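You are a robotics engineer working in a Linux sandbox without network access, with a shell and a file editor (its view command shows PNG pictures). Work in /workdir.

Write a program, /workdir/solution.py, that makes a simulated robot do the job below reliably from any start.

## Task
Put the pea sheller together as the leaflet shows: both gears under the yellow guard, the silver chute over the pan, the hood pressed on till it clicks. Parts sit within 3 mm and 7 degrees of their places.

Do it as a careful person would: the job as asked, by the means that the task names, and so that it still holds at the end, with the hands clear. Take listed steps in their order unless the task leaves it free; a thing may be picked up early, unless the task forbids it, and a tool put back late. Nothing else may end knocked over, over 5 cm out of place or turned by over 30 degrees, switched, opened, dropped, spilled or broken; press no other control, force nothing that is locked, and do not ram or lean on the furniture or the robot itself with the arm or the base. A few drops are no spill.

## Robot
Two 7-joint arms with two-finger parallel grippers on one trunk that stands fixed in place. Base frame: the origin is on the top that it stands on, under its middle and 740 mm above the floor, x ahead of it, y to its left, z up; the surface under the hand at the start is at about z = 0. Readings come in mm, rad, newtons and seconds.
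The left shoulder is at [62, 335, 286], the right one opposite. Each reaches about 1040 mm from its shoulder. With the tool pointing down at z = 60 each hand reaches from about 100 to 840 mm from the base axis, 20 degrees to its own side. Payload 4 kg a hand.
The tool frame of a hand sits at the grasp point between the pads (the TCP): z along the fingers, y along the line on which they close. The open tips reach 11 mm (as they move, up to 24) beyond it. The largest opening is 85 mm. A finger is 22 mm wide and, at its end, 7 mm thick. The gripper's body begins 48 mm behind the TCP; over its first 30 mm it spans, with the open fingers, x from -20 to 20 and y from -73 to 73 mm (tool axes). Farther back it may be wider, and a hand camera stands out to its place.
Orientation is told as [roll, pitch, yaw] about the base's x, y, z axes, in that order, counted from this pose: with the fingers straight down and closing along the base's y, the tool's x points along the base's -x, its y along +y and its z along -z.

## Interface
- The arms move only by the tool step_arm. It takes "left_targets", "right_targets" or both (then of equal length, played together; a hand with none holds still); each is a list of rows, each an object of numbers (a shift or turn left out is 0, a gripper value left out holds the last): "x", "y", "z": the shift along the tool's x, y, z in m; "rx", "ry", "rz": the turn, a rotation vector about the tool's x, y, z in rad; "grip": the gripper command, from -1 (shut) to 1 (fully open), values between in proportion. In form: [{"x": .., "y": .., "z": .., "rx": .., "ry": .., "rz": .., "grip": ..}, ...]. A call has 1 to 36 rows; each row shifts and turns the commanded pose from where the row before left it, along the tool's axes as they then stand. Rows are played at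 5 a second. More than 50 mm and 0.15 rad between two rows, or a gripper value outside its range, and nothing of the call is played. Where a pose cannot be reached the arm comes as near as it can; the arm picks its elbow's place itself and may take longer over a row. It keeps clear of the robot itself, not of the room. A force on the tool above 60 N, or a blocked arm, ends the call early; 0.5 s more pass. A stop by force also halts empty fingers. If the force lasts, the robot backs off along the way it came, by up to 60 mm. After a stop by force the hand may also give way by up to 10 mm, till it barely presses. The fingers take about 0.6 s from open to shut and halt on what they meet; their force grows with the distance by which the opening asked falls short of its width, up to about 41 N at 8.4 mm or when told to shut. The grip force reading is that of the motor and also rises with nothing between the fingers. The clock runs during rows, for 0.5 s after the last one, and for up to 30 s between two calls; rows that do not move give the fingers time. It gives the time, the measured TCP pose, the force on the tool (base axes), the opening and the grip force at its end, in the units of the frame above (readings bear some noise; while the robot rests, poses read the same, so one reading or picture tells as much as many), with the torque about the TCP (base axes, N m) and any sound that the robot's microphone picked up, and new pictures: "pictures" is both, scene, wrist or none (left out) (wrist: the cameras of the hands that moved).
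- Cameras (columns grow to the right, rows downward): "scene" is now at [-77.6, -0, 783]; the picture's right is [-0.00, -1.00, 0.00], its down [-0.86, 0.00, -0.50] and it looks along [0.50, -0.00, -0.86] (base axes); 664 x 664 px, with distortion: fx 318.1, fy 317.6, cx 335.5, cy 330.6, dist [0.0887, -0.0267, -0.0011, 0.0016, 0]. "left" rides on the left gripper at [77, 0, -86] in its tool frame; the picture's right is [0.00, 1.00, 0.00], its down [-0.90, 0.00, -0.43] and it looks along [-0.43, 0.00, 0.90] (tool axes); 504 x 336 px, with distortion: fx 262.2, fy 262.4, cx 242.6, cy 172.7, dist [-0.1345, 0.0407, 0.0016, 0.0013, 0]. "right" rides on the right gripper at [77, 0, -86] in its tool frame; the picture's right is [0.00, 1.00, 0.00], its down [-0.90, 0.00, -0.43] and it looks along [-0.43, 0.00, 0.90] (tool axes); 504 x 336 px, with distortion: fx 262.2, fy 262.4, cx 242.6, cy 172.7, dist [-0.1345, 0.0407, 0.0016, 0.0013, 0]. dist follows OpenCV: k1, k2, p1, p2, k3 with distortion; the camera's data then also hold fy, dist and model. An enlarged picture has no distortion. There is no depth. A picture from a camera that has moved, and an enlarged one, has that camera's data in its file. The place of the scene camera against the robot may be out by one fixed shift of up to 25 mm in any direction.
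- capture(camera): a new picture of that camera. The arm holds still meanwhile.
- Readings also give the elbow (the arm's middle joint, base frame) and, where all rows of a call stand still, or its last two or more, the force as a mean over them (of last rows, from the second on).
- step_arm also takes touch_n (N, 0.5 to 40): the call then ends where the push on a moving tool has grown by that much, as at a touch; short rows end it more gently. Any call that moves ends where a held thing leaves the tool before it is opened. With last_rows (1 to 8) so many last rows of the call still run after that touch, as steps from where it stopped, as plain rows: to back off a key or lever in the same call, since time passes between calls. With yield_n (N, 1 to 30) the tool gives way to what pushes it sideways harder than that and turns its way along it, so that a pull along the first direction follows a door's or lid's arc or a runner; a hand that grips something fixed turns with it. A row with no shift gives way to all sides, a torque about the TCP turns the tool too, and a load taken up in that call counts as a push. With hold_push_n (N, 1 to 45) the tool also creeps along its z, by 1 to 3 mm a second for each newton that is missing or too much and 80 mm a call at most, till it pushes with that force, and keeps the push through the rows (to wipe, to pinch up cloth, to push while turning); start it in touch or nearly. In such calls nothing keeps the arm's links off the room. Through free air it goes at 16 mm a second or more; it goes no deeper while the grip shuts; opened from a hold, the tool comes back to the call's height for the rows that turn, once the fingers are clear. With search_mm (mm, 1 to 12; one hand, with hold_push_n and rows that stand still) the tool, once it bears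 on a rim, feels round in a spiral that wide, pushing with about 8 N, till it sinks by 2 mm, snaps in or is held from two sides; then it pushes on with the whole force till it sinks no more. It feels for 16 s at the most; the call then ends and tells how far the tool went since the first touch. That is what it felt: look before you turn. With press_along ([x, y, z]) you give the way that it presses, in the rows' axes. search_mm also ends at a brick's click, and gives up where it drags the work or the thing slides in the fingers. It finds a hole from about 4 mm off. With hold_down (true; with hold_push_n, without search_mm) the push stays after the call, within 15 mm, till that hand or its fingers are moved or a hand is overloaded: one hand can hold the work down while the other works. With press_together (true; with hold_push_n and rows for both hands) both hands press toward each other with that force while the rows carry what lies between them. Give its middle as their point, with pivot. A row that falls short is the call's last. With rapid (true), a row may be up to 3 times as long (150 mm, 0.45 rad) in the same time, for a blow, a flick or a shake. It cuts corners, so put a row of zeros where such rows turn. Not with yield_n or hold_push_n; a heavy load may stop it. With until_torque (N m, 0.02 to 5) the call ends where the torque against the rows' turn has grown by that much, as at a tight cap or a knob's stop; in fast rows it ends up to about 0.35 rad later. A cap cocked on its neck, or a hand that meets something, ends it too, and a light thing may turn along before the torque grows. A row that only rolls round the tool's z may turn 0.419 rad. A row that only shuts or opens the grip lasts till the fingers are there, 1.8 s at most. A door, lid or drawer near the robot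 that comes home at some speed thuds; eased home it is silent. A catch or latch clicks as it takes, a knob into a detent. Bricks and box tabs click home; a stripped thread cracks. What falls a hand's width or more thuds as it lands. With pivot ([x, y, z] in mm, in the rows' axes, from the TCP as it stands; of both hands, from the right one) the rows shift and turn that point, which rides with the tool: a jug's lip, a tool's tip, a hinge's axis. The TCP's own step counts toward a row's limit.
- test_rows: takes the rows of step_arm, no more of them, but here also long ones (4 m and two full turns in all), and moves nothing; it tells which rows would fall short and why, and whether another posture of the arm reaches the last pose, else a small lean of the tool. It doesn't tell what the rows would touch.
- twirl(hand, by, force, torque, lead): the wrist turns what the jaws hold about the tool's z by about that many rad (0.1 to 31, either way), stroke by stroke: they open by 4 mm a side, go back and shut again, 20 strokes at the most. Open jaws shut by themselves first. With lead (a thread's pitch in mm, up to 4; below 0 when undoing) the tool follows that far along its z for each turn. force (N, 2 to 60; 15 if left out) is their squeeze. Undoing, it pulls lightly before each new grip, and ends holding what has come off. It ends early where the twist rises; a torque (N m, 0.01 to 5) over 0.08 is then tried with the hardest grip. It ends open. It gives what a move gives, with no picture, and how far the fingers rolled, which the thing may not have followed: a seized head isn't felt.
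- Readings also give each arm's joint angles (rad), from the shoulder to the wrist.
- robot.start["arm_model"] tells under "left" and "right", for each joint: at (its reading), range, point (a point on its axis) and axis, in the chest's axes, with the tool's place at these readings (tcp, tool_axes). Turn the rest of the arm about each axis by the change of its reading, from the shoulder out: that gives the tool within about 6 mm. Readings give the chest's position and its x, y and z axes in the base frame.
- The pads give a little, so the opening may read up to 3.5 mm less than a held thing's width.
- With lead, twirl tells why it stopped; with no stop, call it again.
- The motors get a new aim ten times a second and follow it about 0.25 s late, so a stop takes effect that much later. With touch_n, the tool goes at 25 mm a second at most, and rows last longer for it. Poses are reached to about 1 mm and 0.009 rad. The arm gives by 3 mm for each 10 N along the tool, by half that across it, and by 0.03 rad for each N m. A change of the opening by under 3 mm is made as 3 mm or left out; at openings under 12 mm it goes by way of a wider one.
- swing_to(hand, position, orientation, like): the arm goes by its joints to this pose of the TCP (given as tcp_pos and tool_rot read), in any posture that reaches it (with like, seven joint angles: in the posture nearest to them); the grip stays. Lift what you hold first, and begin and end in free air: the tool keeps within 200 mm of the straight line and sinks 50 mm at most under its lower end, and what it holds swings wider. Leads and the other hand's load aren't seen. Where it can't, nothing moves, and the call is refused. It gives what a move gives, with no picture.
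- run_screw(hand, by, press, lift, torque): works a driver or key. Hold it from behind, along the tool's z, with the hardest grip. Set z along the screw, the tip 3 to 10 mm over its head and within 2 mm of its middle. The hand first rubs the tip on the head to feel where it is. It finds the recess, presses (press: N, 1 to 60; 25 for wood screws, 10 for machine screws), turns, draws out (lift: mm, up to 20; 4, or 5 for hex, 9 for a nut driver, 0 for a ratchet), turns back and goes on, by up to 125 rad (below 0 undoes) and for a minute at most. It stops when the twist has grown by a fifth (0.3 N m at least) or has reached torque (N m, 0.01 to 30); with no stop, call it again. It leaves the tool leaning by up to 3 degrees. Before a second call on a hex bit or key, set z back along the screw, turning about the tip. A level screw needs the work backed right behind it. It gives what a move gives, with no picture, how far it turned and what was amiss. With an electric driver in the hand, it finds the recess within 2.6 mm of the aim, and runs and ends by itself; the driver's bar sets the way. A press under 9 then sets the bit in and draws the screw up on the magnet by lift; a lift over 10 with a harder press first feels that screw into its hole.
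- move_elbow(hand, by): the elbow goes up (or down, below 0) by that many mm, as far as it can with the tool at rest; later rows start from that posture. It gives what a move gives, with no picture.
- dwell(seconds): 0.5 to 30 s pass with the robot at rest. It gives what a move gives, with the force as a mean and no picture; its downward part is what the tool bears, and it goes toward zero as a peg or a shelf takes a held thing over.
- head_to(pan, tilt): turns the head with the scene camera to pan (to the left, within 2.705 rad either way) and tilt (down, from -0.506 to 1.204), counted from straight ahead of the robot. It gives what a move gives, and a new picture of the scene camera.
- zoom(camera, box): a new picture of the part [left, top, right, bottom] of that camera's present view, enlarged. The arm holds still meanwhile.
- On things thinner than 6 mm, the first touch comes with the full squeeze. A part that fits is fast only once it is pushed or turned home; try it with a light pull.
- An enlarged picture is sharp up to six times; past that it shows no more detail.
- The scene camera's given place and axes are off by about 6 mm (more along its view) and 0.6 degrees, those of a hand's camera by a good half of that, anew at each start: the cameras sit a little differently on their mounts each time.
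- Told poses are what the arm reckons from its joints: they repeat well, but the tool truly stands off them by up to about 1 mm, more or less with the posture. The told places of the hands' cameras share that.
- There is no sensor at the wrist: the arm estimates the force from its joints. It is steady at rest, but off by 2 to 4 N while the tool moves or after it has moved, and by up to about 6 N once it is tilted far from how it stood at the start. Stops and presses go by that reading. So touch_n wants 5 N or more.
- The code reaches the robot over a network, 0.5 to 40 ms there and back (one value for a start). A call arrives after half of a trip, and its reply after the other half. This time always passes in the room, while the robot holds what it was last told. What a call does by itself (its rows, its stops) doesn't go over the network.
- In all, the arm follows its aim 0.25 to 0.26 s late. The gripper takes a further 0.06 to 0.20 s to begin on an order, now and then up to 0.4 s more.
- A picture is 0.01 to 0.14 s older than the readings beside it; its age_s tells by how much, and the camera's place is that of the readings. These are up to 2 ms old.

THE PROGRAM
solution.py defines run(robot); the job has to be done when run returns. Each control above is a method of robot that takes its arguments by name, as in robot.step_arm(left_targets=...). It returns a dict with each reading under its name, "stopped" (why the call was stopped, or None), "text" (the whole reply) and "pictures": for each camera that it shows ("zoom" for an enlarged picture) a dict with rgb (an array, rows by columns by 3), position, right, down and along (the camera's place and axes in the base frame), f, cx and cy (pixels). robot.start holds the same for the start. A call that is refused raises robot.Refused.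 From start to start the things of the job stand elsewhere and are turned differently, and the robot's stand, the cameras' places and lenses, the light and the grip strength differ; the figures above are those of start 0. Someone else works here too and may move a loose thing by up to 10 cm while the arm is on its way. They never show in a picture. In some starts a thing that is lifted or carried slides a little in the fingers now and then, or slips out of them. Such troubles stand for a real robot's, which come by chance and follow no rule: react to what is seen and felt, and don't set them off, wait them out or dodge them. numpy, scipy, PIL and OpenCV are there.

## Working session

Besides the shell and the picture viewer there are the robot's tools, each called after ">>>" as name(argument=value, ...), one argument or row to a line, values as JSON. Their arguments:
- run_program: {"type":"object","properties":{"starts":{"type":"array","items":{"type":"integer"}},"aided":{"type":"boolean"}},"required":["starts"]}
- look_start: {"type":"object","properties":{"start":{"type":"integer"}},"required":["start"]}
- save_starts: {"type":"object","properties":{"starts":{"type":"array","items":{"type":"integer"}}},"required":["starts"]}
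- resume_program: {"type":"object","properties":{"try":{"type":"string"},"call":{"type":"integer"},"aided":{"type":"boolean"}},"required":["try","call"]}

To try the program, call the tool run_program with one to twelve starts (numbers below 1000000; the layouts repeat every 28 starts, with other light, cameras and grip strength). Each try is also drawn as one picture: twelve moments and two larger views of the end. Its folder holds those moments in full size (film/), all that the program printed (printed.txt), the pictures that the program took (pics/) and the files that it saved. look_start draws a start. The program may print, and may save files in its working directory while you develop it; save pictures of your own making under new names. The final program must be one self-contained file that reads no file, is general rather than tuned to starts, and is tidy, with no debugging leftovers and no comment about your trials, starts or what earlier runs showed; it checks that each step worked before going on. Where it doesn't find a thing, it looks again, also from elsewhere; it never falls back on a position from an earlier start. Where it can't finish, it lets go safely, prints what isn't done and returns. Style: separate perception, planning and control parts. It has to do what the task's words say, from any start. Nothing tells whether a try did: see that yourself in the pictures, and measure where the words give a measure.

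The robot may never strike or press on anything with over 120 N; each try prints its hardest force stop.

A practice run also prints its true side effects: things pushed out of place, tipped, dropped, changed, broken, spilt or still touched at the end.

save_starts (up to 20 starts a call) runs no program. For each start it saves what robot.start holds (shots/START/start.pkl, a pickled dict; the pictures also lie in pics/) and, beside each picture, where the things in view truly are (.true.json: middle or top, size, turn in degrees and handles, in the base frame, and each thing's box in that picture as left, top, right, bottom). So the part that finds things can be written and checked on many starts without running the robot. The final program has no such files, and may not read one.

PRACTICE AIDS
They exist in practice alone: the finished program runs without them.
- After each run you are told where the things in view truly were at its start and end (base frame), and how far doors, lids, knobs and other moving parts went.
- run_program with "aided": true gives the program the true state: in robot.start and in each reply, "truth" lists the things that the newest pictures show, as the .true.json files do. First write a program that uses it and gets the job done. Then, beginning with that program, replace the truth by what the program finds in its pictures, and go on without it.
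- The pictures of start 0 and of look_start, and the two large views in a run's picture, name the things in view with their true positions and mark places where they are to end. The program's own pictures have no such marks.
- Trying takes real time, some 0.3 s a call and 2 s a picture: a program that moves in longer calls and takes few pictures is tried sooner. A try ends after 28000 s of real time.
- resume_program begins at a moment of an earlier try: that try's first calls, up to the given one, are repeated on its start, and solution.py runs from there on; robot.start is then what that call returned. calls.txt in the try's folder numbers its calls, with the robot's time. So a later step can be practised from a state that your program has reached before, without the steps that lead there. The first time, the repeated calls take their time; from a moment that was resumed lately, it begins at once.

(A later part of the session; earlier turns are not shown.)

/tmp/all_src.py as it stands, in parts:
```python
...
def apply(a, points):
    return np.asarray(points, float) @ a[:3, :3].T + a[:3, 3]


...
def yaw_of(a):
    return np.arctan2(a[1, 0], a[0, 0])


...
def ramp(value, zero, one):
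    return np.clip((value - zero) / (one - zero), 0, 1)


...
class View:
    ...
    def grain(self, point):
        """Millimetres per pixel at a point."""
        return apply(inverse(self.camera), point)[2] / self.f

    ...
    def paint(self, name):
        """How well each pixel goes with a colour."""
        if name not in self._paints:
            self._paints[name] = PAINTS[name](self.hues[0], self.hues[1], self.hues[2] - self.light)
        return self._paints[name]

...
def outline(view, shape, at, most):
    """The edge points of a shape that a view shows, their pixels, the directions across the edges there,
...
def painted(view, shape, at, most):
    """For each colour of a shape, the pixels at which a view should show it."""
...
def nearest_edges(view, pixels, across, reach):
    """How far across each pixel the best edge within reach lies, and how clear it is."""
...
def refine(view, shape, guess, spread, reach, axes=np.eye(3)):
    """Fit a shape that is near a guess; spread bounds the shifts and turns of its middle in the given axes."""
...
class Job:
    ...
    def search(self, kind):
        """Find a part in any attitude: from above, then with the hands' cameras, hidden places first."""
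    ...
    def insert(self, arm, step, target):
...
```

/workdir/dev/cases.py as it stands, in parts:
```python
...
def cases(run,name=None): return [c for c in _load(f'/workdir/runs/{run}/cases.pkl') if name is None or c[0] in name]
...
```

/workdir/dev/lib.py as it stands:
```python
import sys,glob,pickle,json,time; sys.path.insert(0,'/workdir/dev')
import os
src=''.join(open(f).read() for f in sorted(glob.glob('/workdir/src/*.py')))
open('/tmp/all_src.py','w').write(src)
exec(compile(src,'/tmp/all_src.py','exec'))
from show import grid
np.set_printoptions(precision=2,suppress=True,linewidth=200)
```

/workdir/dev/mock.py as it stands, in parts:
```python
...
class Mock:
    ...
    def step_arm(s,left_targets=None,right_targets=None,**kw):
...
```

>>> resume_program(
  try="011_start13",
  call=298,
  aided=true,
)

```text
start 13: the program ran to its end; ended at 442 s after 13 calls; force stops 1, the hardest at 60 N; side effects: none; picture: runs/012_start13/film.png
truly, at the start (base frame, mm): pea pan middle [488.0, -283.0, 17.0], turned -7.0 degrees; bronze bearing middle [48.0, -98.0, 7.0], turned -29.0 degrees; bronze bearing middle [536.0, -193.0, 7.0], turned -155.0 degrees; nylon bearing middle [284.0, -197.0, 13.0], turned 60.0 degrees; nylon bearing middle [157.0, 111.0, 13.0], turned 63.0 degrees; pressure block middle [191.0, 50.0, 10.0], turned 41.0 degrees; pressure block middle [396.0, 76.0, 10.0], turned -70.0 degrees; crank roller middle [778.0, -226.0, 11.0], turned 24.0 degrees; plain roller middle [720.0, 89.0, 13.0], turned -153.0 degrees; feed chute middle [182.0, -276.0, 23.0], turned -1.0 degrees; hull chute middle [444.0, 155.0, 18.0], turned -12.0 degrees; gear guard middle [373.0, -240.0, 38.0], turned -34.0 degrees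; roller hood middle [863.0, 22.0, 16.0], turned 139.0 degrees; roller rest middle [690.0, -10.0, 14.0], turned 0.0 degrees; leaflet middle [781.0, 275.0, 133.0], turned 3.0 degrees
truly, at the end (base frame, mm): pea pan middle [440.0, -97.0, 35.0], turned 0.0 degrees; crank roller middle [457.0, -30.0, 74.0], turned 0.0 degrees; feed chute middle [441.0, -85.0, 107.0], turned 0.0 degrees; hull chute middle [439.0, 25.0, 102.0], turned 0.0 degrees; gear guard middle [369.0, -30.0, 110.0], turned 0.0 degrees; roller hood middle [440.0, -30.0, 154.0], turned -180.0 degrees; roller rest middle [690.0, -10.0, 14.0], turned 0.0 degrees
30 [440.1, -29.9, 192.8] [0.0, 0.0, 1.571] [-6.7, 6.4, 29.4] {'stopped': None, 't': 423.9, 'heard': 'snap'}
35 [440.1, -29.9, 192.8] [-0.002, 0.002, 1.571] [-8.3, 8.1, 36.1] {'stopped': None, 't': 426.8}
40 [440.1, -29.9, 192.8] [-0.004, 0.002, 1.571] [-9.2, 8.8, 39.4] {'stopped': None, 't': 429.7}
45 [440.0, -29.9, 192.8] [-0.004, 0.002, 1.571] [-10.5, 10.1, 44.4] {'stopped': None, 't': 432.6}
45 [440.0, -29.9, 192.8] [-0.004, 0.002, 1.571] [-10.9, 10.4, 46.2] {'stopped': None, 't': 435.6}
deeper [440.0, -29.9, 192.8] [-0.005, 0.002, 1.571] [-11.1, 11.1, 48.1] {'stopped': None, 't': 436.2}
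deeper [440.0, -29.9, 192.8] [-0.005, 0.002, 1.571] [-11.6, 11.4, 49.6] {'stopped': None, 't': 436.9}
deeper [440.0, -29.9, 192.8] [-0.005, 0.004, 1.571] [-12.0, 11.8, 51.3] {'stopped': None, 't': 437.6}
deeper [440.0, -29.9, 192.8] [-0.005, 0.004, 1.571] [-12.5, 12.4, 52.8] {'stopped': None, 't': 438.4}
deeper [440.0, -29.9, 192.8] [-0.005, 0.004, 1.571] [-12.9, 12.8, 54.6] {'stopped': None, 't': 439.1}
deeper [439.7, -29.8, 193.0] [-0.005, 0.002, 1.571] [-0.4, 0.4, -0.1] {'stopped': 'stopped in row 1 (left hand): the force on the tool passed its limit at 60 N (the readings are from after the stop); the commanded pose is now the measured one', 't': 440.1, 'stops so far': '1, the hardest at 60 N', 'stopped in row 1 (left hand)': 'the force on the tool passed its limit at 60 N (the readings are from after the stop); the commanded pose is now the measured one'}
up [439.2, -29.3, 272.5] [-0.007, 0.004, 1.571] [-0.3, -1.1, -1.0] {'stopped': None, 't': 442.2, 'stops so far': '1, the hardest at 60 N'}
```

```bash
cd /workdir && ls runs/012_start13 runs/012_start13/film runs/012_start13/pics; cat runs/012_start13/*.txt | tail -20 | cut -c1-300
```

```text
runs/012_start13:
calls.txt
film
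film.png
pics
printed.txt
solution.py

runs/012_start13/film:
00_0s.png
01_21s.png
02_45s.png
03_82s.png
04_104s.png
05_134s.png
06_163s.png
07_211s.png
08_254s.png
09_301s.png
10_379s.png
11_442s.png

runs/012_start13/pics:
348_left.json
348_left.png
304 436.2 s step_arm
305 436.9 s step_arm
306 437.6 s step_arm
307 438.4 s step_arm
308 439.1 s step_arm
309 440.1 s step_arm
310 442.2 s step_arm
311 442.2 s capture
30 [440.1, -29.9, 192.8] [0.0, 0.0, 1.571] [-6.7, 6.4, 29.4] {'stopped': None, 't': 423.9, 'heard': 'snap'}
35 [440.1, -29.9, 192.8] [-0.002, 0.002, 1.571] [-8.3, 8.1, 36.1] {'stopped': None, 't': 426.8}
40 [440.1, -29.9, 192.8] [-0.004, 0.002, 1.571] [-9.2, 8.8, 39.4] {'stopped': None, 't': 429.7}
45 [440.0, -29.9, 192.8] [-0.004, 0.002, 1.571] [-10.5, 10.1, 44.4] {'stopped': None, 't': 432.6}
45 [440.0, -29.9, 192.8] [-0.004, 0.002, 1.571] [-10.9, 10.4, 46.2] {'stopped': None, 't': 435.6}
deeper [440.0, -29.9, 192.8] [-0.005, 0.002, 1.571] [-11.1, 11.1, 48.1] {'stopped': None, 't': 436.2}
deeper [440.0, -29.9, 192.8] [-0.005, 0.002, 1.571] [-11.6, 11.4, 49.6] {'stopped': None, 't': 436.9}
deeper [440.0, -29.9, 192.8] [-0.005, 0.004, 1.571] [-12.0, 11.8, 51.3] {'stopped': None, 't': 437.6}
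deeper [440.0, -29.9, 192.8] [-0.005, 0.004, 1.571] [-12.5, 12.4, 52.8] {'stopped': None, 't': 438.4}
deeper [440.0, -29.9, 192.8] [-0.005, 0.004, 1.571] [-12.9, 12.8, 54.6] {'stopped': None, 't': 439.1}
deeper [439.7, -29.8, 193.0] [-0.005, 0.002, 1.571] [-0.4, 0.4, -0.1] {'stopped': 'stopped in row 1 (left hand): the force on the tool passed its limit at 60 N (the readings are from after the stop); the commanded pose is now the measured one', 't': 440.1, 'stops so far': '1, the hardest at 60 N', '
up [439.2, -29.3, 272.5] [-0.007, 0.004, 1.571] [-0.3, -1.1, -1.0] {'stopped': None, 't': 442.2, 'stops so far': '1, the hardest at 60 N'}
```

View /workdir/runs/012_start13/film.png

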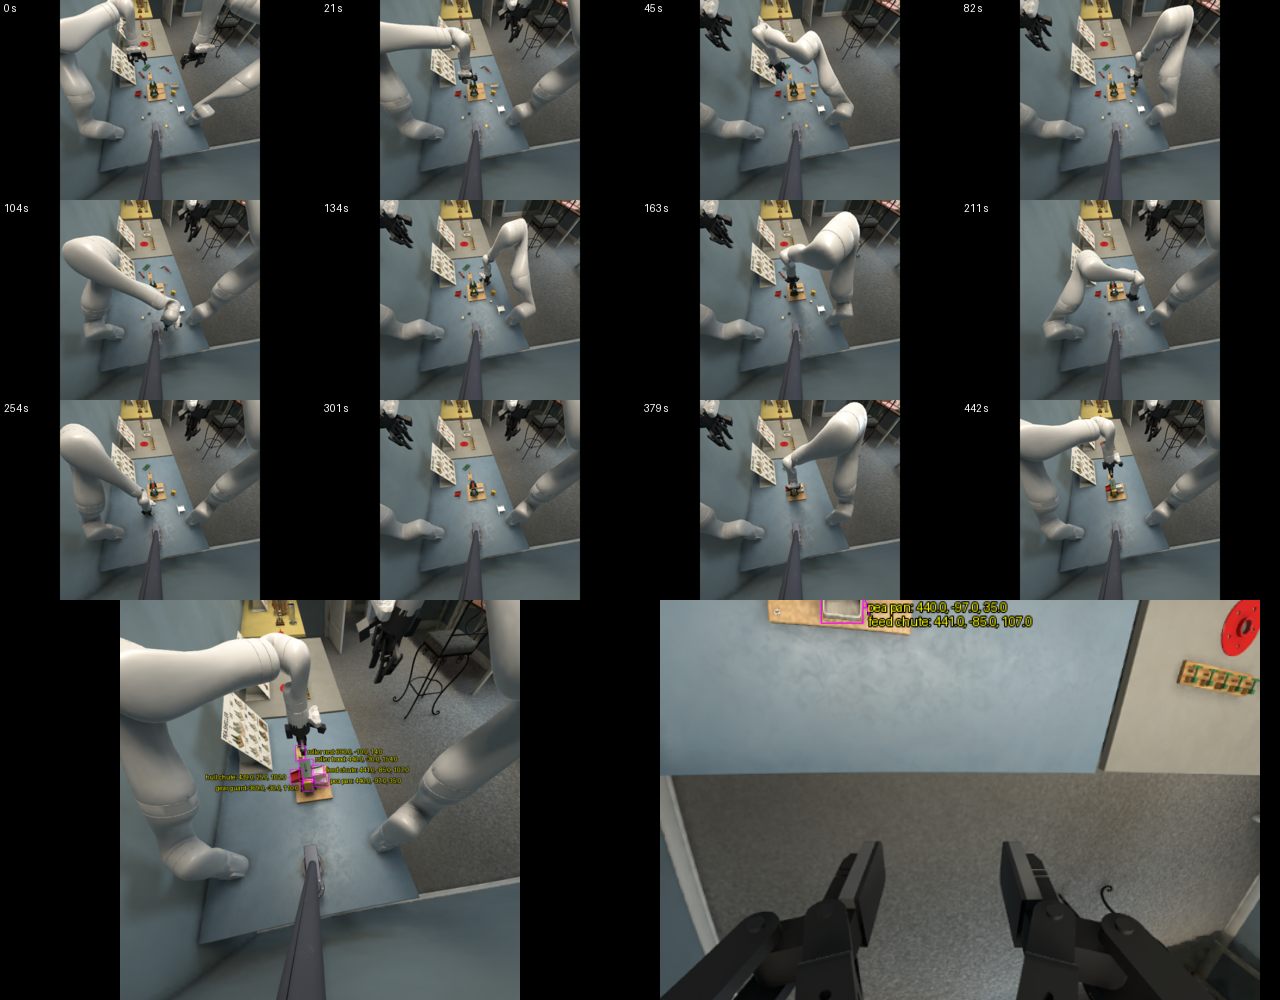

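```bash
cd /workdir && cat dev/refit.py; cat dev/stats.py; cat dev/cases.py; ls -lt dev /tmp/*.py | head -40
```

```text
from stats import *
def fit(make,P,steps,C,passes=2):
    """C: list of (kind,view,pose,truth centre); the height is tied to the truth"""
    def ev(P,v=False):
        sh={k:make(k,**P) for k in set(c[0] for c in C)}; S=[]; out=[]
        for k,view,at,t in C:
            if t is not None: at=shifted(at,(view.eye-at[:3,3])/(view.eye-at[:3,3])[2]*(t[2]-apply(at,sh[k].centre)[2]))
            r=refine(view,sh[k],at,(3,3,.15,.01,.01,.03),2); S.append(r.score); out.append(r.pose)
            if v: f=refine(view,sh[k],r.pose,(3,3,3,.06,.06,.06),2); print('  ',k.name,'%.2f'%r.score,apply(r.pose,sh[k].centre)-t,'free %.2f'%f.score,apply(f.pose,sh[k].centre)-t)
        return (np.mean(S),sh,out) if v else np.mean(S)
    best=ev(P); print(best)
    for it in range(passes):
        for k,d in steps.items():
            for s in(1,-1):
                moved=False
                while True:
                    Q=dict(P); Q[k]=round(Q[k]+s*d/(it+1),2); e=ev(Q)
                    if e>best+.001: P,best,moved=Q,e,True
                    else: break
                if moved: break
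        print(P,best,flush=True)
    _,sh,out=ev(P,True); return [draw(c[1].crop(apply(at,sh[c[0]].centre),sh[c[0]].radius*1.05,sh[c[0]].radius/240),[(sh[c[0]],at,'')]) for c,at in zip(C,out)]
def pick(kinds,most,names=('locate_near','locate_held'),ok=lambda run,c:True):
    C=[]
    for run,c in load_all('011*',names):
        k=c[2][1]
        if k in kinds and c[3].score>.5 and ok(run,c):
            t=truth_of(c,k,c[3].pose)
            if t: C.append((k,c[2][0],c[3].pose,np.array(t['centre'])))
    return [C[i] for i in thinned(np.arange(len(C)),most)]
from cases import *
import collections
NAME=lambda k:'roller hood' if k is HOOD else k.name
def truth_of(c,kind,at):
    T=[t for t in c[4]['t'] if t['name']==NAME(kind)]
    return min(T,key=lambda t:np.linalg.norm(t['centre']-apply(at,kind.shape.centre))) if T else None
def load_all(pat,names):
    return [(os.path.basename(r),c) for r in sorted(glob.glob('/workdir/runs/'+pat)) if os.path.exists(r+'/cases.pkl') for c in cases(os.path.basename(r),names)]
def bcentre(kind,at):
    return apply(at,kind.shape.centre)
if __name__=='__main__':
  for name in sys.argv[2:]:
    D=collections.defaultdict(list)
    for run,c in load_all(sys.argv[1],[name]):
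        k,r=c[2][1],c[3]; t=truth_of(c,k,r.pose)
        if t is None: D[k.name].append((r.score,np.nan,np.nan,np.nan,np.nan)); continue
        e=bcentre(k,r.pose)-t['centre']; tilt=np.degrees(np.arccos(np.clip(r.pose[2,2],-1,1))); dt=min(abs(tilt-t['tilt']),abs(180-tilt-t['tilt'])) if k not in(PLAIN,CRANK) else np.degrees(abs(np.arcsin(r.pose[2,0])))*(name=='locate_held')
        D[k.name].append((r.score,np.hypot(*e[:2]),e[2],dt,t['tilt']))
        if np.hypot(*e[:2])>2.5 or abs(e[2])>3 or dt>3.5 or r.score<.55 or (name=='locate_held' and k not in (PLAIN,CRANK) and t['tilt']>2): print('  ',run[4:],c[1],k.name,'%.2f'%r.score,e,'tilt %.1f/%d'%(tilt,t['tilt']),'%.1f'%dt)
    for k,v in D.items(): v=np.array(v); print(name,k,len(v),'score',np.percentile(v[:,0],[0,20,50]),'xy',np.nanpercentile(v[:,1],[50,90]),'z',np.nanpercentile(v[:,2],[10,50,90]),'tilt',np.nanpercentile(v[:,3],[50,90]))
import lib
from lib import *
lib.RESUME=lib.LAST=None
exec(open('/workdir/dev/debug.py').read().split('class _Spy')[0],lib.__dict__)
_load=lib._load
def cases(run,name=None): return [c for c in _load(f'/workdir/runs/{run}/cases.pkl') if name is None or c[0] in name]
def draw(v,items,s=1,hiders=False,size=None):
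    if size: s=size/v.rgb.shape[1]
    im=cv2.resize((255*(v.rgb/255.)**.75).astype(np.uint8),None,fx=s,fy=s,interpolation=cv2.INTER_CUBIC if s>=1 else cv2.INTER_AREA)
    if hiders: items=[(b.shape,b.pose,'',(0,255,255)) for b in v.hiders]+list(items)
    for sh,T,lab,*col in items:
        if T is None: continue
        p,_=sh.edges_seen(apply(inverse(T),v.eye),900); p=apply(T,p); p=p[apply(inverse(v.camera),p)[:,2]>5]
        if not col and len(p): p=p[v.shows(p)]
        for u in (v.pixels(p)+.5)*s-.5:
            if np.abs(u).max()<9000: cv2.circle(im,(int(u[0]*16),int(u[1]*16)),8,col[0] if col else (255,0,255),-1,cv2.LINE_AA,4)
        if lab: cv2.putText(im,lab,(4,16),0,.5,(255,255,0),1,cv2.LINE_AA)
    return im
def show(c,run='',**k):
    name,n,a,r,t=c; lab=f'{run[4:]} #{n} {name[-6:]} '
    if name in('overview','all_round'): return [draw(a[0],[],**k)]
    if name=='discover_leaflet': return [draw(a[0],[(LEAFLET.shape,r,lab)],**k)]
    if name=='calibrate': return [draw(View(v.rgb,v.f,v.middle,v.camera@r[1],v.hiders),[(FRAME.shape,r[0],lab)],**k) for v in a[0]]
    return [draw(a[0],[(getattr(a[1],'shape',a[1]),r.pose,lab+f'{r.score:.2f}')],**k)]
if __name__=='__main__':
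    ims=[]
    for spec in sys.argv[2:]:
        run,_,cond=spec.partition(':'); run=os.path.basename(glob.glob(f'/workdir/runs/{run}')[-1])
        for c in cases(run):
            name,n=c[:2]; kind=getattr(c[2][1],'name','') if len(c[2])>1 else ''; score=getattr(c[3],'score',1)
            if not cond or eval(cond): ims+=show(c,run,**eval(f'dict({sys.argv[1]})'))
    grid(ims,min(len(ims),max(1,1560//ims[0].shape[1])),1,gamma=1)
-rw-r--r-- 1 agent agent 94955 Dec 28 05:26 /tmp/all_src.py
-rw-r--r-- 1 agent agent   870 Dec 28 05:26 /tmp/r2.py
-rw-r--r-- 1 agent agent   666 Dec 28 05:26 /tmp/r1.py
-rw-r--r-- 1 agent agent  1530 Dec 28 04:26 /tmp/t.py
-rw-r--r-- 1 agent agent  1545 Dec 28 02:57 /tmp/a.py

dev:
total 1028
-rw-r--r-- 1 agent agent   1650 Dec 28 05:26 refit.py
-rw-r--r-- 1 agent agent   3018 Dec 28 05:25 replay.py
-rw-r--r-- 1 agent agent   1557 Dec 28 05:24 stats.py
-rw-r--r-- 1 agent agent   8467 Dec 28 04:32 debug.py
-rw-r--r-- 1 agent agent    455 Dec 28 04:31 ed.py
-rw-r--r-- 1 agent agent  72942 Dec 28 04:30 layouts.pkl
-rw-r--r-- 1 agent agent    658 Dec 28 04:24 t_leaf2.py
-rw-r--r-- 1 agent agent   1048 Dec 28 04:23 t_leaf.py
-rw-r--r-- 1 agent agent   1102 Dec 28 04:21 t2.py
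-rw-r--r-- 1 agent agent    303 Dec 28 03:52 t1.py
-rw-r--r-- 1 agent agent   1950 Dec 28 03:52 cases.py
-rw-r--r-- 1 agent agent    291 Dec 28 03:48 build.sh
-rw-r--r-- 1 agent agent   1739 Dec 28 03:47 why.py
-rw-r--r-- 1 agent agent    231 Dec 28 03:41 mockall.sh
-rw-r--r-- 1 agent agent   4382 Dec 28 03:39 mock.py
-rw-r--r-- 1 agent agent   1555 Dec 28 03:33 layouts.py
-rw-r--r-- 1 agent agent    221 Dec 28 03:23 both.sh
-rw-r--r-- 1 agent agent   2624 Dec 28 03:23 t_survey.py
-rw-r--r-- 1 agent agent    941 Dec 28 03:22 t_blob.py
-rw-r--r-- 1 agent agent 805581 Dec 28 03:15 colours.pkl
-rw-r--r-- 1 agent agent   2136 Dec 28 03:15 colours2.py
-rw-r--r-- 1 agent agent    862 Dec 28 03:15 colours.py
-rw-r--r-- 1 agent agent    320 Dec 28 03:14 lib.py
-rw-r--r-- 1 agent agent    973 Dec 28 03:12 fit_misc.py
-rw-r--r-- 1 agent agent   2509 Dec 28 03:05 exp8.py
-rw-r--r-- 1 agent agent    842 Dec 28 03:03 list_hard.py
-rw-r--r-- 1 agent agent   1702 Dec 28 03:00 kin.py
-rw-r--r-- 1 agent agent   7972 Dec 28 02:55 partsP.pkl
-rw-r--r-- 1 agent agent   4966 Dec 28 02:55 fit_parts.py
-rw-r--r-- 1 agent agent   3042 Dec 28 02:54 frameP3.pkl
-rw-r--r-- 1 agent agent   2394 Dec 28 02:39 frameP2.pkl
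-rw-r--r-- 1 agent agent   2291 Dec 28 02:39 fit_frame.py
```

```bash
cd /workdir && grep -h -B7 "slipped" runs/0{08,09,10,11}_start*/log.txt | cut -c1-170 | head -60; df -h /workdir | tail -1; du -sh runs
```

```text
 130.6 #120    travel left True to [ 47.99 -97.85  59.26] off [ 0.41  0.15 -0.16] 0.4 w 40.8
 132.5 #121    feel True off [-0.29 -0.75  1.14] F [ 0.1  0.  -0.2]
 134.9 #123    travel left True to [ 47.8 -98.7  53.5] off [ 0.4  0.1 -0.6] 0.0 w 18.8
 134.9 #123    pick width 18.8/18.9 q [ 1.24  0.72 -0.53  1.89  0.56  0.69 -0.03]
 136.2 #125    STOP stopped in row 4 (left hand): the held thing left the tool; the commanded pose is now the measured one [('left_force', [0.2, 0.5, -0.1])]
 136.2 #125    EXTRA {'stopped in row 4 (left hand)': 'the held thing left the tool; the commanded pose is now the measured one'}
 136.2 #125    travel left False to [486.16 -30.15 188.62] off [-438.16  -67.65  -26.02] 28.7 w 9.5
 136.2 #125 PRINT Setback: the bronze bearing slipped out of the fingers.
--
 203.3 #175    travel right True to [157.23 111.41  71.49] off [ 0.57 -0.81 -0.09] 0.4 w 41.2
 205.3 #176    feel True off [ 0.35  0.31 -0.39] F [-0.8 -0.1 -0.8]
 207.7 #178    travel right True to [157.6 111.7  64.2] off [0.2 0.1 0.6] 0.1 w 18.8
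 207.7 #178    pick width 18.8/18.9 q [ 1.63  0.68  0.43  1.82 -0.41  0.73 -1.44]
 210.3 #180    STOP stopped in row 11 (right hand): the held thing left the tool; the commanded pose is now the measured one [('right_force', [-1.0, -1.3, 0.5])]
 210.3 #180    EXTRA {'heard': 'thud', 'stopped in row 11 (right hand)': 'the held thing left the tool; the commanded pose is now the measured one'}
 210.3 #180    travel right False to [394.14 -29.73 200.38] off [-81.84  48.03  10.42] 21.6 w 10.0
 210.3 #180 PRINT Setback: the nylon bearing slipped out of the fingers.
--
 289.1 #203    locate_near hull chute 0.95 shown 1.00 at [443.98 154.98  17.94] err [-0.02 -0.02 -0.06] yaw 0.4 tilt 0.3/0 moved 1.6
 289.1 #204 pick left hull chute final=True pinch 0 lean 0 skew 0.0 open 78
 290.6 #205    travel left True to [444.   154.77  59.42] off [ 0.2  -0.07  0.58] 0.3 w 78.8
 292.5 #206    feel True off [ 0.72 -0.21 -0.22] F [-0.5 -0.5 -0.3]
 295.7 #208    STOP stopped in row 4 (left hand): the held thing left the tool; the commanded pose is now the measured one [('left_force', [0.1, -0.8, -1.3])]
 295.7 #208    EXTRA {'stopped in row 4 (left hand)': 'the held thing left the tool; the commanded pose is now the measured one'}
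 295.7 #208    travel left False to [444.4 155.7  52.7] off [0.2 0.1 0.4] 0.1 w 46.8
 295.7 #208 PRINT Setback: the hull chute slipped out of the fingers.
--
 476.2 #312 PRINT Setback: the left hand has no clear way.
 476.2 #312 recover 
 476.2 #312 put_back 
 476.2 #313 lay_down 
 478.9 #315    STOP stopped in row 6 (left hand): the held thing left the tool; the commanded pose is now the measured one [('left_force', [-2.3, -0.9, -3.1])]
 478.9 #315    EXTRA {'heard': 'thud', 'stopped in row 6 (left hand)': 'the held thing left the tool; the commanded pose is now the measured one'}
 478.9 #315    travel left False to [616.07 140.    65.98] off [329.53 -62.6  150.92] 31.0 w 0.0
 478.9 #315 PRINT Setback: the hood slipped out of the fingers.
/dev/vda        252G  4.0G   78G   5% /
2.5G	runsgrep: runs/008_start*/log.txt: No such file or directory
```

```bash
cd /workdir && cat /tmp/r1.py /tmp/r2.py; cat dev/mock.py; cat dev/ed.py; cat dev/mockall.sh; cat dev/layouts.py
```

```text
import sys; sys.path.insert(0,'/workdir/dev')
from refit import *
def make(k,r,h,g0,g1,gr,sr,pe,a0,a1,aw,alo,ahi,kr,k0,k1,ko):
    p=[rod(r,-h,h),rod(gr,-g0,-g1,paint='silver'),rod(sr,-g1,a0 if k is CRANK else pe,paint='silver')]
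    if k is CRANK: p+=[box((a0,a1),(-aw,aw),(-alo,ahi),'shade'),rod(kr,k0,k1,(0,-ko),paint='shade')]
    return Shape(p,2,'red')
P=dict(r=12.5,h=34,g0=76,g1=66.9,gr=12,sr=4,pe=59,a0=67.5,a1=72.3,aw=6,alo=60,ahi=6.4,kr=8.5,k0=73,k1=107,ko=53.4)
ims=fit(make,P,dict(h=.4,g0=.6,g1=.5,gr=.5,sr=.3,pe=.6,a0=.5,a1=.5,aw=.5,alo=.8,ahi=.6,kr=.5,k0=.6,k1=1,ko=.6,r=.2),pick((CRANK,PLAIN),14))
grid(ims[:6],3,1,gamma=1,out='/workdir/view/b.png')
import sys; sys.path.insert(0,'/workdir/dev')
from refit import *
lib.PAINTS['green']=lambda red, blue, light: ramp(red, .06, -.06) * ramp(blue, .02, -.08)
def make(k,L,W,z1,c,hl,hw,top,hc,sw,sl):
    skirt = [(23.55, 0), (sw, 0), (sw, 11), (22.2, 11), (22.2, 3)]
    tab = [(36, 1), (38.2, 1), (39.56, 4), (39.56, 11), (36, 11)]
    return Shape([box((-L,L),(-W,W),(11,z1)),Prism(0,[(-hw,z1),(hw,z1),(hw,top-hc),(hw-hc,top),(hc-hw,top),(-hw,top-hc)],-hl,hl)]
                 + [Prism(0, flipped(skirt, s), -sl, sl) for s in SIDES]
                 + [Prism(1, flipped(tab, s), t * 15.2, t * 21.5) for s in SIDES for t in SIDES], 2, 'green')
P=dict(L=58.4,W=26.2,z1=15.2,c=0,hl=22,hw=5,top=31,hc=1.7,sw=25.7,sl=57.2)
ims=fit(make,P,dict(L=.4,W=.3,z1=.5,hl=.5,hw=.3,hc=.4,sw=.4,sl=.6),pick((HOOD,),14,ok=lambda run,c:run[9:]!='1' or c[1]<300))
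grid(ims[:6],3,1,gamma=1)
from lib import *
import lib, traceback
from colours2 import KN,truth_pose
LAY=pickle.load(open('/workdir/dev/layouts.pkl','rb'))
class Mock:
    class Refused(Exception): pass
    def __init__(s,n,st=None):
        s.start=st or pickle.load(open(f'/workdir/shots/{n}/start.pkl','rb')); s.arms={h:Arm(h,s.start) for h in HANDS}; s.t=0; s.calls=0; s.tests=0; s.swings=0; s.job=None; s.minclear=99
        for a in s.arms.values(): a.tool=a.chain.forward(a.joints)[0]
    def reply(s):
        r=dict(stopped=None,text='',t=s.t)
        for h,a in s.arms.items():
            r.update({h+'_tcp_pos':a.tool[:3,3],h+'_tool_rot':Rotation.from_matrix(a.tool[:3,:3]@TOOL_DOWN.T).as_euler('xyz'),h+'_joint angles':a.joints,h+'_gripper_width':a.width,h+'_force':[0,0,0],h+'_grip_force':0})
        return r
    def step_arm(s,left_targets=None,right_targets=None,**kw):
        s.calls+=1; n=0
        for h,rows in (('left',left_targets),('right',right_targets)):
            a=s.arms[h]; T=a.tool; assert rows is None or 0<len(rows)<=36; n=max(n,len(rows or []))
            for r in rows or []:
                d=np.array([r.get(k,0) for k in('x','y','z','rx','ry','rz')])*[1000,1000,1000,1,1,1]
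                assert np.linalg.norm(d[:3])<=50 and np.linalg.norm(d[3:])<=.15,d
                if 'grip' in r: a.width=(r['grip']+1)*42.5; a.width=max(a.width,getattr(s,'block',0)); s.t+=.4
                if np.abs(d).max()>0:
                    T=T@nudge(d); q=a.chain.follow(a.joints,T)
                    if q is None: print('   MOCK: out of reach',h,a.joints,T[:3,3])
                    else: a.joints,a.tool=q,T
        s.t+=.2*n+.5
        return s.reply()
    def swing_to(s,hand,position,orientation,like):
        a=s.arms[hand]; s.swings+=1; a.joints=np.array(like); a.tool=a.chain.forward(a.joints)[0]; s.t+=5; return s.reply()
    def test_rows(s,**kw): s.tests+=1; return dict(text='every row is in reach')
def install(job,rob,n,verbose):
    L=LAY[n]; b=job.bench
    def find_frame():
        job.overview(); b.frame=Body(FRAME.shape,planar(*L['frame'])); b.ground.append(b.frame.pose[:2,3])
        lt=[t for t in L['things'] if t['name']=='leaflet']; l=L['leaflet']
        if not lt: b.loose.append(Thing(LEAFLET.shape,planar(*l[:2,3],yaw_of(l)) if l is not None and l[1,3]>150 else planar(*((570,-385,-1.57) if n==7 else (740,330,0))),6,LEAFLET))
        if lt: b.loose.append(Thing(LEAFLET.shape,planar(*lt[0]['centre'][:2],np.radians(lt[0]['yaw'])),6,LEAFLET))
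    def survey():
        job.overview()
        if len(b.loose)<3 and not b.seated:
            for t in L['things']:
                if KN[t['name']] in PARTS: b.add(KN[t['name']],truth_pose(t))
            for r in L['rest']: b.add(REST,r)
    job.find_frame=find_frame; job.survey=survey
    class V: pass
    def view(*a,**k): v=V(); v.hiders=[b.frame]; return v
    job.cameras.overview=job.cameras.close_up=view
    lib.locate_near=lambda v,k,at,r:Sighting(at,1,1); lib.calibrate=lambda v,f,s:(f,np.eye(4),1)
    lib.locate_held=lambda v,k,t,g:Sighting(t@g,1,1); lib.refine=lambda v,s,g,*a:Sighting(g,1,1); lib.locate_seated=lambda v,k,at:Sighting(at,1,1)
    pick=job.pick
    def p2(tr):
        rob.block=tr.grasp.pinch.width; t=tr.thing.pose@tr.grasp.closing
        job.log.append(f"{tr.thing.kind.name[:5]}:{tr.arm.name[0]}{np.degrees(lean_of(t)):.0f}"+('' if tr.final else '*')+(f"p{tr.thing.kind.pinches.index(tr.grasp.pinch)}" if tr.grasp.pinch is not tr.thing.kind.pinches[0] else '')+(f"s{angle_between(tr.grasp.held,tr.grasp.closing):.1f}" if angle_between(tr.grasp.held,tr.grasp.closing)>.05 else ''))
        if verbose: print(job.log[-1],tr.opening,t[:3,3],tr.arm.joints,'t',rob.t,'cpu',time.process_time())
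        pick(tr); rob.block=0
    job.pick=p2; job.log=[]
if __name__=='__main__':
  for n in eval(sys.argv[1]):
    rob=Mock(n); t0=time.process_time(); out=[]; J=lib.Job
    def mk(r):
        j=J(r); install(j,r,n,len(sys.argv)>2); rob.job=j; return j
    lib.Job=mk; lib.print=lambda *a:(out.append(' '.join(map(str,a))) or (len(sys.argv)>2 and print(*a))) if ': set' not in str(a[0]) else None
    try: lib.run(rob)
    except Exception: out.append(traceback.format_exc()[-900:])
    lib.Job=J
    print(n,f'sim {rob.t:.0f} cpu {time.process_time()-t0:.0f} calls {rob.calls} tests {rob.tests} sw {rob.swings}',' '.join(rob.job.log),'|',*dict.fromkeys(out),flush=True)
def sub(p,*pairs):
    p='/workdir/src/'+p if '/' not in p else p; s=open(p).read()
    for a,b in zip(pairs[::2],pairs[1::2]):
        assert s.count(a)==1,(p,a,s.count(a)); s=s.replace(a,b)
    open(p,'w').write(s)
def block(p,start,end,new):
    p='/workdir/src/'+p if '/' not in p else p; s=open(p).read(); assert s.count(start)==1,(start,s.count(start)); a=s.index(start); b=s.index(end,a+1) if end else len(s)
    open(p,'w').write(s[:a]+new+s[b:])
export OMP_NUM_THREADS=1 OPENBLAS_NUM_THREADS=1; cd /workdir/dev
(python mock.py "${1:-range(0,28,2)}" > /tmp/a.txt 2>&1 & python mock.py "${2:-range(1,28,2)}" > /tmp/b.txt 2>&1; wait); cat /tmp/a.txt /tmp/b.txt | sort -n -s -k1,1
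from lib import *
from colours2 import KN,truth_pose
out={}
for s in range(28):
    st=pickle.load(open(f'../shots/{s}/start.pkl','rb')); th=json.load(open(f'../shots/{s}/pics/000_scene.true.json'))['things']
    p=st['pictures']['scene']; K=np.array([[p['f'],0,p['cx']],[0,p['fy'],p['cy']],[0,0,1]]); D=np.array(p['dist'])
    K2=np.array([[800,0,800],[0,800,800],[0,0,1.]]); m=cv2.initUndistortRectifyMap(K,D,None,K2,(1600,1600),cv2.CV_32FC1)
    v=View(cv2.remap(p['rgb'],*m,cv2.INTER_CUBIC),800,(800,800),camera_pose(p))
    e=[]
    for t in th:
        b=np.array(t['box'],float); c=cv2.undistortPoints(((b[:2]+b[2:])/2-.5)[None,None],K,D,P=K2)[0,0]
        e.append(np.array(t['centre'])-v.points_at(c,np.array(t['centre'])))
    v.camera=shifted(v.camera,np.median(e,0))
    arms=[Arm(h,st) for h in HANDS]; v.hiders=[b for a in arms for b in a.bodies()]+[Body(HEAD_POST,np.eye(4))]
    ok=lambda q:(q[:,0]>100)&(q[:,0]<1000)&(np.abs(q[:,1])<500)
    f=discover(v,FRAME,1,ok,FRAME.downs)
    if not f:
        f=[max((locate_lying(v,FRAME,q,60,FRAME.downs,0) for q in blobs(v,FRAME,0,ok,3)),key=lambda x:x.score).pose]
    f=f[0]; o=v.points_at(v.pixels(f[:3,3]),np.zeros(3))
    l=discover_leaflet(v,ok); r=discover(v,REST,1,ok,REST.downs)
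    out[s]=dict(frame=(o[0],o[1],yaw_of(f)),leaflet=l,rest=r,things=th)
    print(s,len(th),np.round(out[s]['frame'],2),None if l is None else (l[:2,3].round(),round(yaw_of(l),2)),[x[:2,3].round() for x in r],set(t['name'] for t in th)-set(k.name for k in PARTS))
pickle.dump(out,open('layouts.pkl','wb'))
```

```bash
cd /workdir && grep -h "heard" runs/01[01]_start*/log.txt | sed 's/.*heard.: .\([a-z ,]*\).*/\1/' | sort | uniq -c; cat > /tmp/t.py <<'E'
import sys; sys.path.insert(0,'/workdir/dev')
from stats import *
for run in ('011_start21','011_start13'):
  H=cases(run,['locate_held','refine'])
  for h,c in zip(H,H[1:]):
    if c[0]!='refine' or h[0]!='locate_held': continue
    view,at=c[2][0],c[2][2]
    r=refine(view,FRAME.shape,at,(1.5,1.5,.4,.002,.002,.003),2.6); at2=r.pose
    _,px,ac,sh=outline(view,FRAME.shape,at2,600); col={n:round(view.paint(n)[s[:,1],s[:,0]].mean(),2) for n,s in painted(view,FRAME.shape,at2,80).items()}
    slack=np.hypot(.7,.35/view.grain(apply(at2,FRAME.shape.middle))); o,cl=nearest_edges(view,px,ac,int(2*slack+1)); e=np.mean(ramp(cl,.1,.6)*np.exp(-.5*(o/slack)**2))
    p=np.array([0,0,140.]); print(run[9:],c[1],h[2][1].name[:6],'LR'[int(h[2][2][1,3]<-1e9)],'%.2f n=%d shown %.2f edges %.2f'%(r.score,len(px),sh,e),col.get('wood'),(apply(c[3].pose,p)-apply(at,p)).round(1),(apply(at2,p)-apply(at,p)).round(1),'yaw %.0f'%np.degrees(yaw_of(h[2][2])))
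E
python /tmp/t.py; grep -h "  calibrate\|^.*pick [lr]" runs/011_start21/log.txt | cut -c12-110
```

```text
      2 thud
21 63 pea pa L 0.46 n=90 shown 0.21 edges 0.73 1.0 [ 0.1 -0.   0.7] [0.1 0.  0.7] yaw 90
21 67 pea pa L 0.48 n=89 shown 0.21 edges 0.76 1.0 [0.2 0.1 0.7] [0.2 0.1 0.7] yaw 90
21 86 bronze L 0.82 n=313 shown 0.61 edges 0.82 0.96 [-1.8  0.5  0.6] [-1.8  0.5  0.6] yaw 90
21 103 bronze L 0.81 n=227 shown 0.50 edges 0.81 1.0 [ 0.4 -0.3  0.1] [-1.9 -0.1  0.4] yaw 91
21 120 crank  L 0.71 n=165 shown 0.37 edges 0.71 1.0 [-1.1  0.   0. ] [-1.3 -0.   0.1] yaw 0
21 137 nylon  L 0.78 n=248 shown 0.48 edges 0.78 1.0 [-1.7  0.4  0.4] [-1.7  0.4  0.4] yaw 90
21 154 nylon  L 0.77 n=185 shown 0.41 edges 0.77 1.0 [ 0.5 -0.2  0.1] [-1.9  0.   0.4] yaw 90
21 173 plain  L 0.68 n=202 shown 0.40 edges 0.68 0.97 [-0.1 -0.2 -0.1] [-0.1 -0.2 -0.1] yaw -180
21 190 pressu L 0.79 n=208 shown 0.41 edges 0.79 1.0 [0.2 0.5 0.2] [0.2 0.5 0.2] yaw -90
21 226 pressu L 0.80 n=140 shown 0.31 edges 0.80 1.0 [-1.7  0.2  0.4] [-1.7  0.2  0.4] yaw 90
21 243 hull c L 0.49 n=87 shown 0.18 edges 0.94 1.0 [-1.2 -0.1  0.2] [-1.3 -0.1  0.2] yaw -90
21 246 hull c L 0.39 n=77 shown 0.16 edges 0.89 1.0 [-0.1  0.3  0.1] [-2.1  0.3  0. ] yaw -90
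21 250 hull c L 0.38 n=75 shown 0.16 edges 0.88 None [-1.4 -0.1  0.1] [-1.6 -0.1  0.1] yaw -90
21 254 hull c L 0.38 n=76 shown 0.16 edges 0.89 0.99 [-1.4  0.2  0.1] [-1.5  0.2  0.1] yaw -90
21 258 hull c L 0.33 n=68 shown 0.14 edges 0.91 1.0 [-0.2  0.1 -0. ] [-1.7 -0.1  0.1] yaw -90
21 278 feed c L 0.42 n=88 shown 0.18 edges 0.84 1.0 [ 0.  -0.5  0.1] [ 0.  -0.5  0.1] yaw 91
21 296 gear g L 0.52 n=109 shown 0.22 edges 0.77 0.96 [-1.6  0.5  0.2] [-1.8  0.5  0.1] yaw 0
21 354 hood L 0.60 n=109 shown 0.25 edges 0.76 1.0 [ 0.4 -0.1  0.2] [ 0.4 -0.2  0.2] yaw 0
13 53 pea pa L 0.61 n=101 shown 0.23 edges 0.82 1.0 [ 0.5 -0.6  0.8] [ 0.5 -0.6  0.8] yaw 90
13 72 bronze L 0.82 n=299 shown 0.60 edges 0.82 1.0 [ 0.2 -0.1 -0.1] [ 0.2 -0.1 -0.1] yaw -90
13 91 bronze L 0.84 n=229 shown 0.50 edges 0.84 1.0 [ 0.8 -0.3  0.3] [ 0.8 -0.3  0.3] yaw 90
13 108 crank  L 0.72 n=178 shown 0.40 edges 0.72 1.0 [ 0.8 -0.3  0. ] [ 0.9 -0.3 -0. ] yaw -0
13 125 nylon  L 0.79 n=270 shown 0.54 edges 0.79 1.0 [ 0.9 -0.1  0.2] [ 0.9 -0.1  0.2] yaw -90
13 144 nylon  L 0.80 n=201 shown 0.44 edges 0.80 0.99 [ 0.3 -0.3  0.1] [ 0.3 -0.3  0.1] yaw -90
13 161 plain  L 0.77 n=172 shown 0.40 edges 0.77 1.0 [ 0.9  0.2 -0.1] [ 0.9  0.2 -0.1] yaw 0
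13 178 pressu L 0.80 n=202 shown 0.40 edges 0.80 1.0 [0.2 0.1 0.1] [0.2 0.1 0.1] yaw -90
13 194 pressu L 0.78 n=166 shown 0.36 edges 0.78 1.0 [ 0.1 -0.1  0.1] [ 0.1 -0.1  0.1] yaw -90
13 226 hull c L 0.55 n=96 shown 0.20 edges 0.93 1.0 [ 0.2 -0.3 -0.1] [ 0.2 -0.3 -0.1] yaw -90
13 230 hull c L 0.52 n=93 shown 0.19 edges 0.94 1.0 [ 0.2 -0.2 -0. ] [ 0.2 -0.2 -0. ] yaw -90
13 247 feed c L 0.55 n=112 shown 0.24 edges 0.74 1.0 [ 0.1 -0.  -0.2] [ 0.1 -0.  -0.2] yaw -90
13 266 gear g L 0.68 n=205 shown 0.41 edges 0.68 1.0 [ 0.8 -0.1  0.2] [ 0.8 -0.1  0.2] yaw 180
13 285 hood L 0.00 n=24 shown 0.05 edges 0.97 1.0 [ 0.2  0.2 -0.1] [ 0.3  0.2 -0.1] yaw 0
13 289 hood L 0.01 n=25 shown 0.05 edges 0.96 1.0 [ 0.2  0.  -0.1] [ 0.3  0.  -0.1] yaw 0
    calibrate 3 views 0.77 frame [490.79 -29.97   0.08] [-0.15 -0.03  0.31] cam [ 3.09 -0.96  3.75]
    calibrate 3 views 0.77 frame [488.94 -29.41   0.32] [-0.05 -0.    0.27] cam [1.87 0.93 2.06] [ 
 pick left pea pan final=False pinch 0 lean 22 skew 0.0 open 79
 pick left pea pan final=True pinch 0 lean 0 skew 0.0 open 79
 pick right bronze bearing final=True pinch 0 lean 0 skew 0.0 open 41
 pick right bronze bearing final=True pinch 0 lean 0 skew 0.0 open 41
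 pick right crank roller final=True pinch 0 lean 10 skew 0.0 open 48
 pick right nylon bearing final=True pinch 0 lean 0 skew 0.0 open 41
 pick right nylon bearing final=True pinch 0 lean 0 skew 0.0 open 41
 pick left plain roller final=True pinch 0 lean 10 skew 0.0 open 34
 pick left pressure block final=True pinch 0 lean 0 skew 0.0 open 41
 pick left pressure block final=False pinch 0 lean 22 skew 0.0 open 27
 pick right pressure block final=True pinch 0 lean 0 skew 0.0 open 41
 pick right hull chute final=True pinch 0 lean 0 skew 0.0 open 78
 pick left feed chute final=True pinch 0 lean 0 skew 0.0 open 78
 pick right gear guard final=True pinch 0 lean 0 skew 0.0 open 64
 pick left hood final=False pinch 0 lean 55 skew 0.4 open 48
 pick left hood final=False pinch 0 lean 66 skew 0.2 open 40
 pick left hood final=True pinch 0 lean 0 skew 0.0 open 32
```

```bash
cd /workdir && awk '/#241/,/#262/' runs/011_start21/log.txt | grep -v "EXTRA" | sed 's/stopped in row.*\[(/[(/' | cut -c8-190; grep -h "feel False" runs/011_start*/log.txt | cut -c8-90; python dev/stats.py '011*' locate_held | grep chute
```

```text
#299    feel False off [-0.45  0.11  8.27] F [-0.1 -1.  -4.1]
#228    feel False off [ 0.34  0.05 15.79] F [ 0.6 -0.3  1.1]
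#287    feel False off [-0.3  -0.37 10.67] F [-0.7 -0.4 -3.4]
#291    feel False off [ 0.96 -0.29  5.14] F [ 1.1  0.3 -1.8]
#297    feel False off [-0.07 -0.13  4.29] F [-0.2  0.3  0.6]
#111    feel False off [-0.1   0.4   0.74] F [-1.   1.2  1.6]
#248    feel False off [ 1.48  0.53 15.78] F [0.5 0.6 0.2]
#252    feel False off [-1.06  0.29 14.83] F [0.4 1.8 0. ]
#256    feel False off [ 1.4   0.16 15.59] F [ 0.9 -0.3  1.9]
#341    feel False off [ 0.2  -0.6   4.35] F [-1.1 -0.5 -0.5]
#362    feel False off [-0.69 -0.17  5.82] F [-2.2 -2.2  0.8]
#285    feel False off [ 0.49 -0.26  9.8 ] F [-2.2  1.2 -0.2]
   start21 243 hull chute 0.88 [-0.73  0.4   0.28] tilt 4.5/4 0.5
   start21 254 hull chute 0.83 [-1.32  0.12  0.59] tilt 2.3/3 0.7
locate_held hull chute 10 score [0.83 0.84 0.85] xy [0.87 1.33] z [-0.19  0.04  0.6 ] tilt [0.57 0.71]
locate_held feed chute 5 score [0.77 0.77 0.81] xy [0.84 1.05] z [-0.07  0.35  1.01] tilt [0.36 0.78]
```

```bash
cd /workdir && python - <<'E'
import re,glob,numpy as np
R=[]
for f in sorted(glob.glob('runs/011_start*/log.txt')):
    L=[l for l in open(f) if 'EXTRA' not in l and 'STOP' not in l]
    for i,l in enumerate(L):
        if 'refine frame' in l and i+2<len(L) and 'travel' in L[i+1] and 'feel' in L[i+2]:
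            g=lambda s:np.array(re.search(r'off \[([^\]]*)\]',s).group(1).split(),float)
            a,b=g(L[i+1]),g(L[i+2]); name=L[i-1].split('locate_held')[1].split()[0]
            R.append((*a,*b))
            if name in('hull','feed','gear'): print(f[14:16],name,a[:2],b)
R=np.array(R); ok=R[:,5]<3
print(len(R),'rms a',R[ok,:2].std(0),'rms b',R[ok,3:5].std(0),'rms b-a',(R[ok,3:5]-R[ok,:2]).std(0), 'z',np.percentile(R[ok,5],[0,10,50,90,100]))
E
```

```text
0/ hull [-0.12  0.32] [ 0.18 -0.58  1.19]
0/ feed [ 0.18 -0.68] [-0.52 -0.38  0.99]
0/ gear [-0.58  0.84] [0.22 0.24 0.15]
1/ hull [ 0.01 -0.7 ] [-0.09 -0.2   1.11]
1/ feed [-0.52  0.42] [0.08 0.32 1.12]
1/ gear [-0.46  0.29] [0.54 0.49 1.06]
13 hull [-0.46 -0.15] [ 0.34  0.05 15.79]
13 hull [ 0.2  -0.19] [-0.5  -0.29  0.9 ]
13 feed [ 0.36 -0.6 ] [ 0.76 -0.2   1.66]
13 gear [0.03 0.34] [ 0.53 -0.16  0.9 ]
21 hull [ 0.18 -0.47] [ 1.48  0.53 15.78]
21 hull [-0.56 -0.41] [-1.06  0.29 14.83]
21 hull [-0.1  -0.84] [ 1.4   0.16 15.59]
21 hull [-0.69 -0.56] [-0.49 -0.26  1.26]
21 feed [-0.41  0.5 ] [-0.31 -0.2   1.51]
21 gear [ 0.51 -0.19] [0.41 0.31 1.05]
5/ hull [-0.17  0.26] [ 0.83 -0.34  1.76]
5/ feed [ 0.26 -0.11] [ 0.46 -0.41  1.74]
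5/ gear [ 0.15 -0.11] [ 1.05 -0.01  0.57]
85 rms a [0.42017284 0.34335125] rms b [0.4790737  0.38431399] rms b-a [0.56611784 0.43658479] z [-1.03  -0.085  0.845  1.495  2.6  ]
```

```bash
cd /workdir && cat > solution.py <<'E'
def show(tag, r, h):
    extra = {k: v for k, v in r.items() if not k.startswith(('left', 'right', 'chest', 'head')) and k not in ('text', 'pictures', 'truth')}
    print(tag, r[h+'_tcp_pos'], r[h+'_tool_rot'], r[h+'_force'], str(extra)[:600], [t for t in r.get('truth', []) if t['name'] in ('hull chute','roller hood')])
def run(robot):
    import numpy as np
    from scipy.spatial.transform import Rotation
    s = robot.start; h = min(('left', 'right'), key=lambda h: s[h+'_tcp_pos'][2]); show('start', s, h)
    R = Rotation.from_euler('xyz', s[h+'_tool_rot']).as_matrix() @ np.diag([-1., 1, -1])
    r = robot.step_arm(**{h+'_targets': [{'z': 0.0}] * 5}, hold_push_n=12, search_mm=3, press_along=[float(v) for v in -R[2]], pictures='wrist'); show('search', r, h)
    d = R[2] * .001
    for k in range(3):
        r = robot.step_arm(**{h+'_targets': [dict(x=d[0]*2, y=d[1]*2, z=d[2]*2)]}); show('up', r, h)
E
```

```text
(no output)
```

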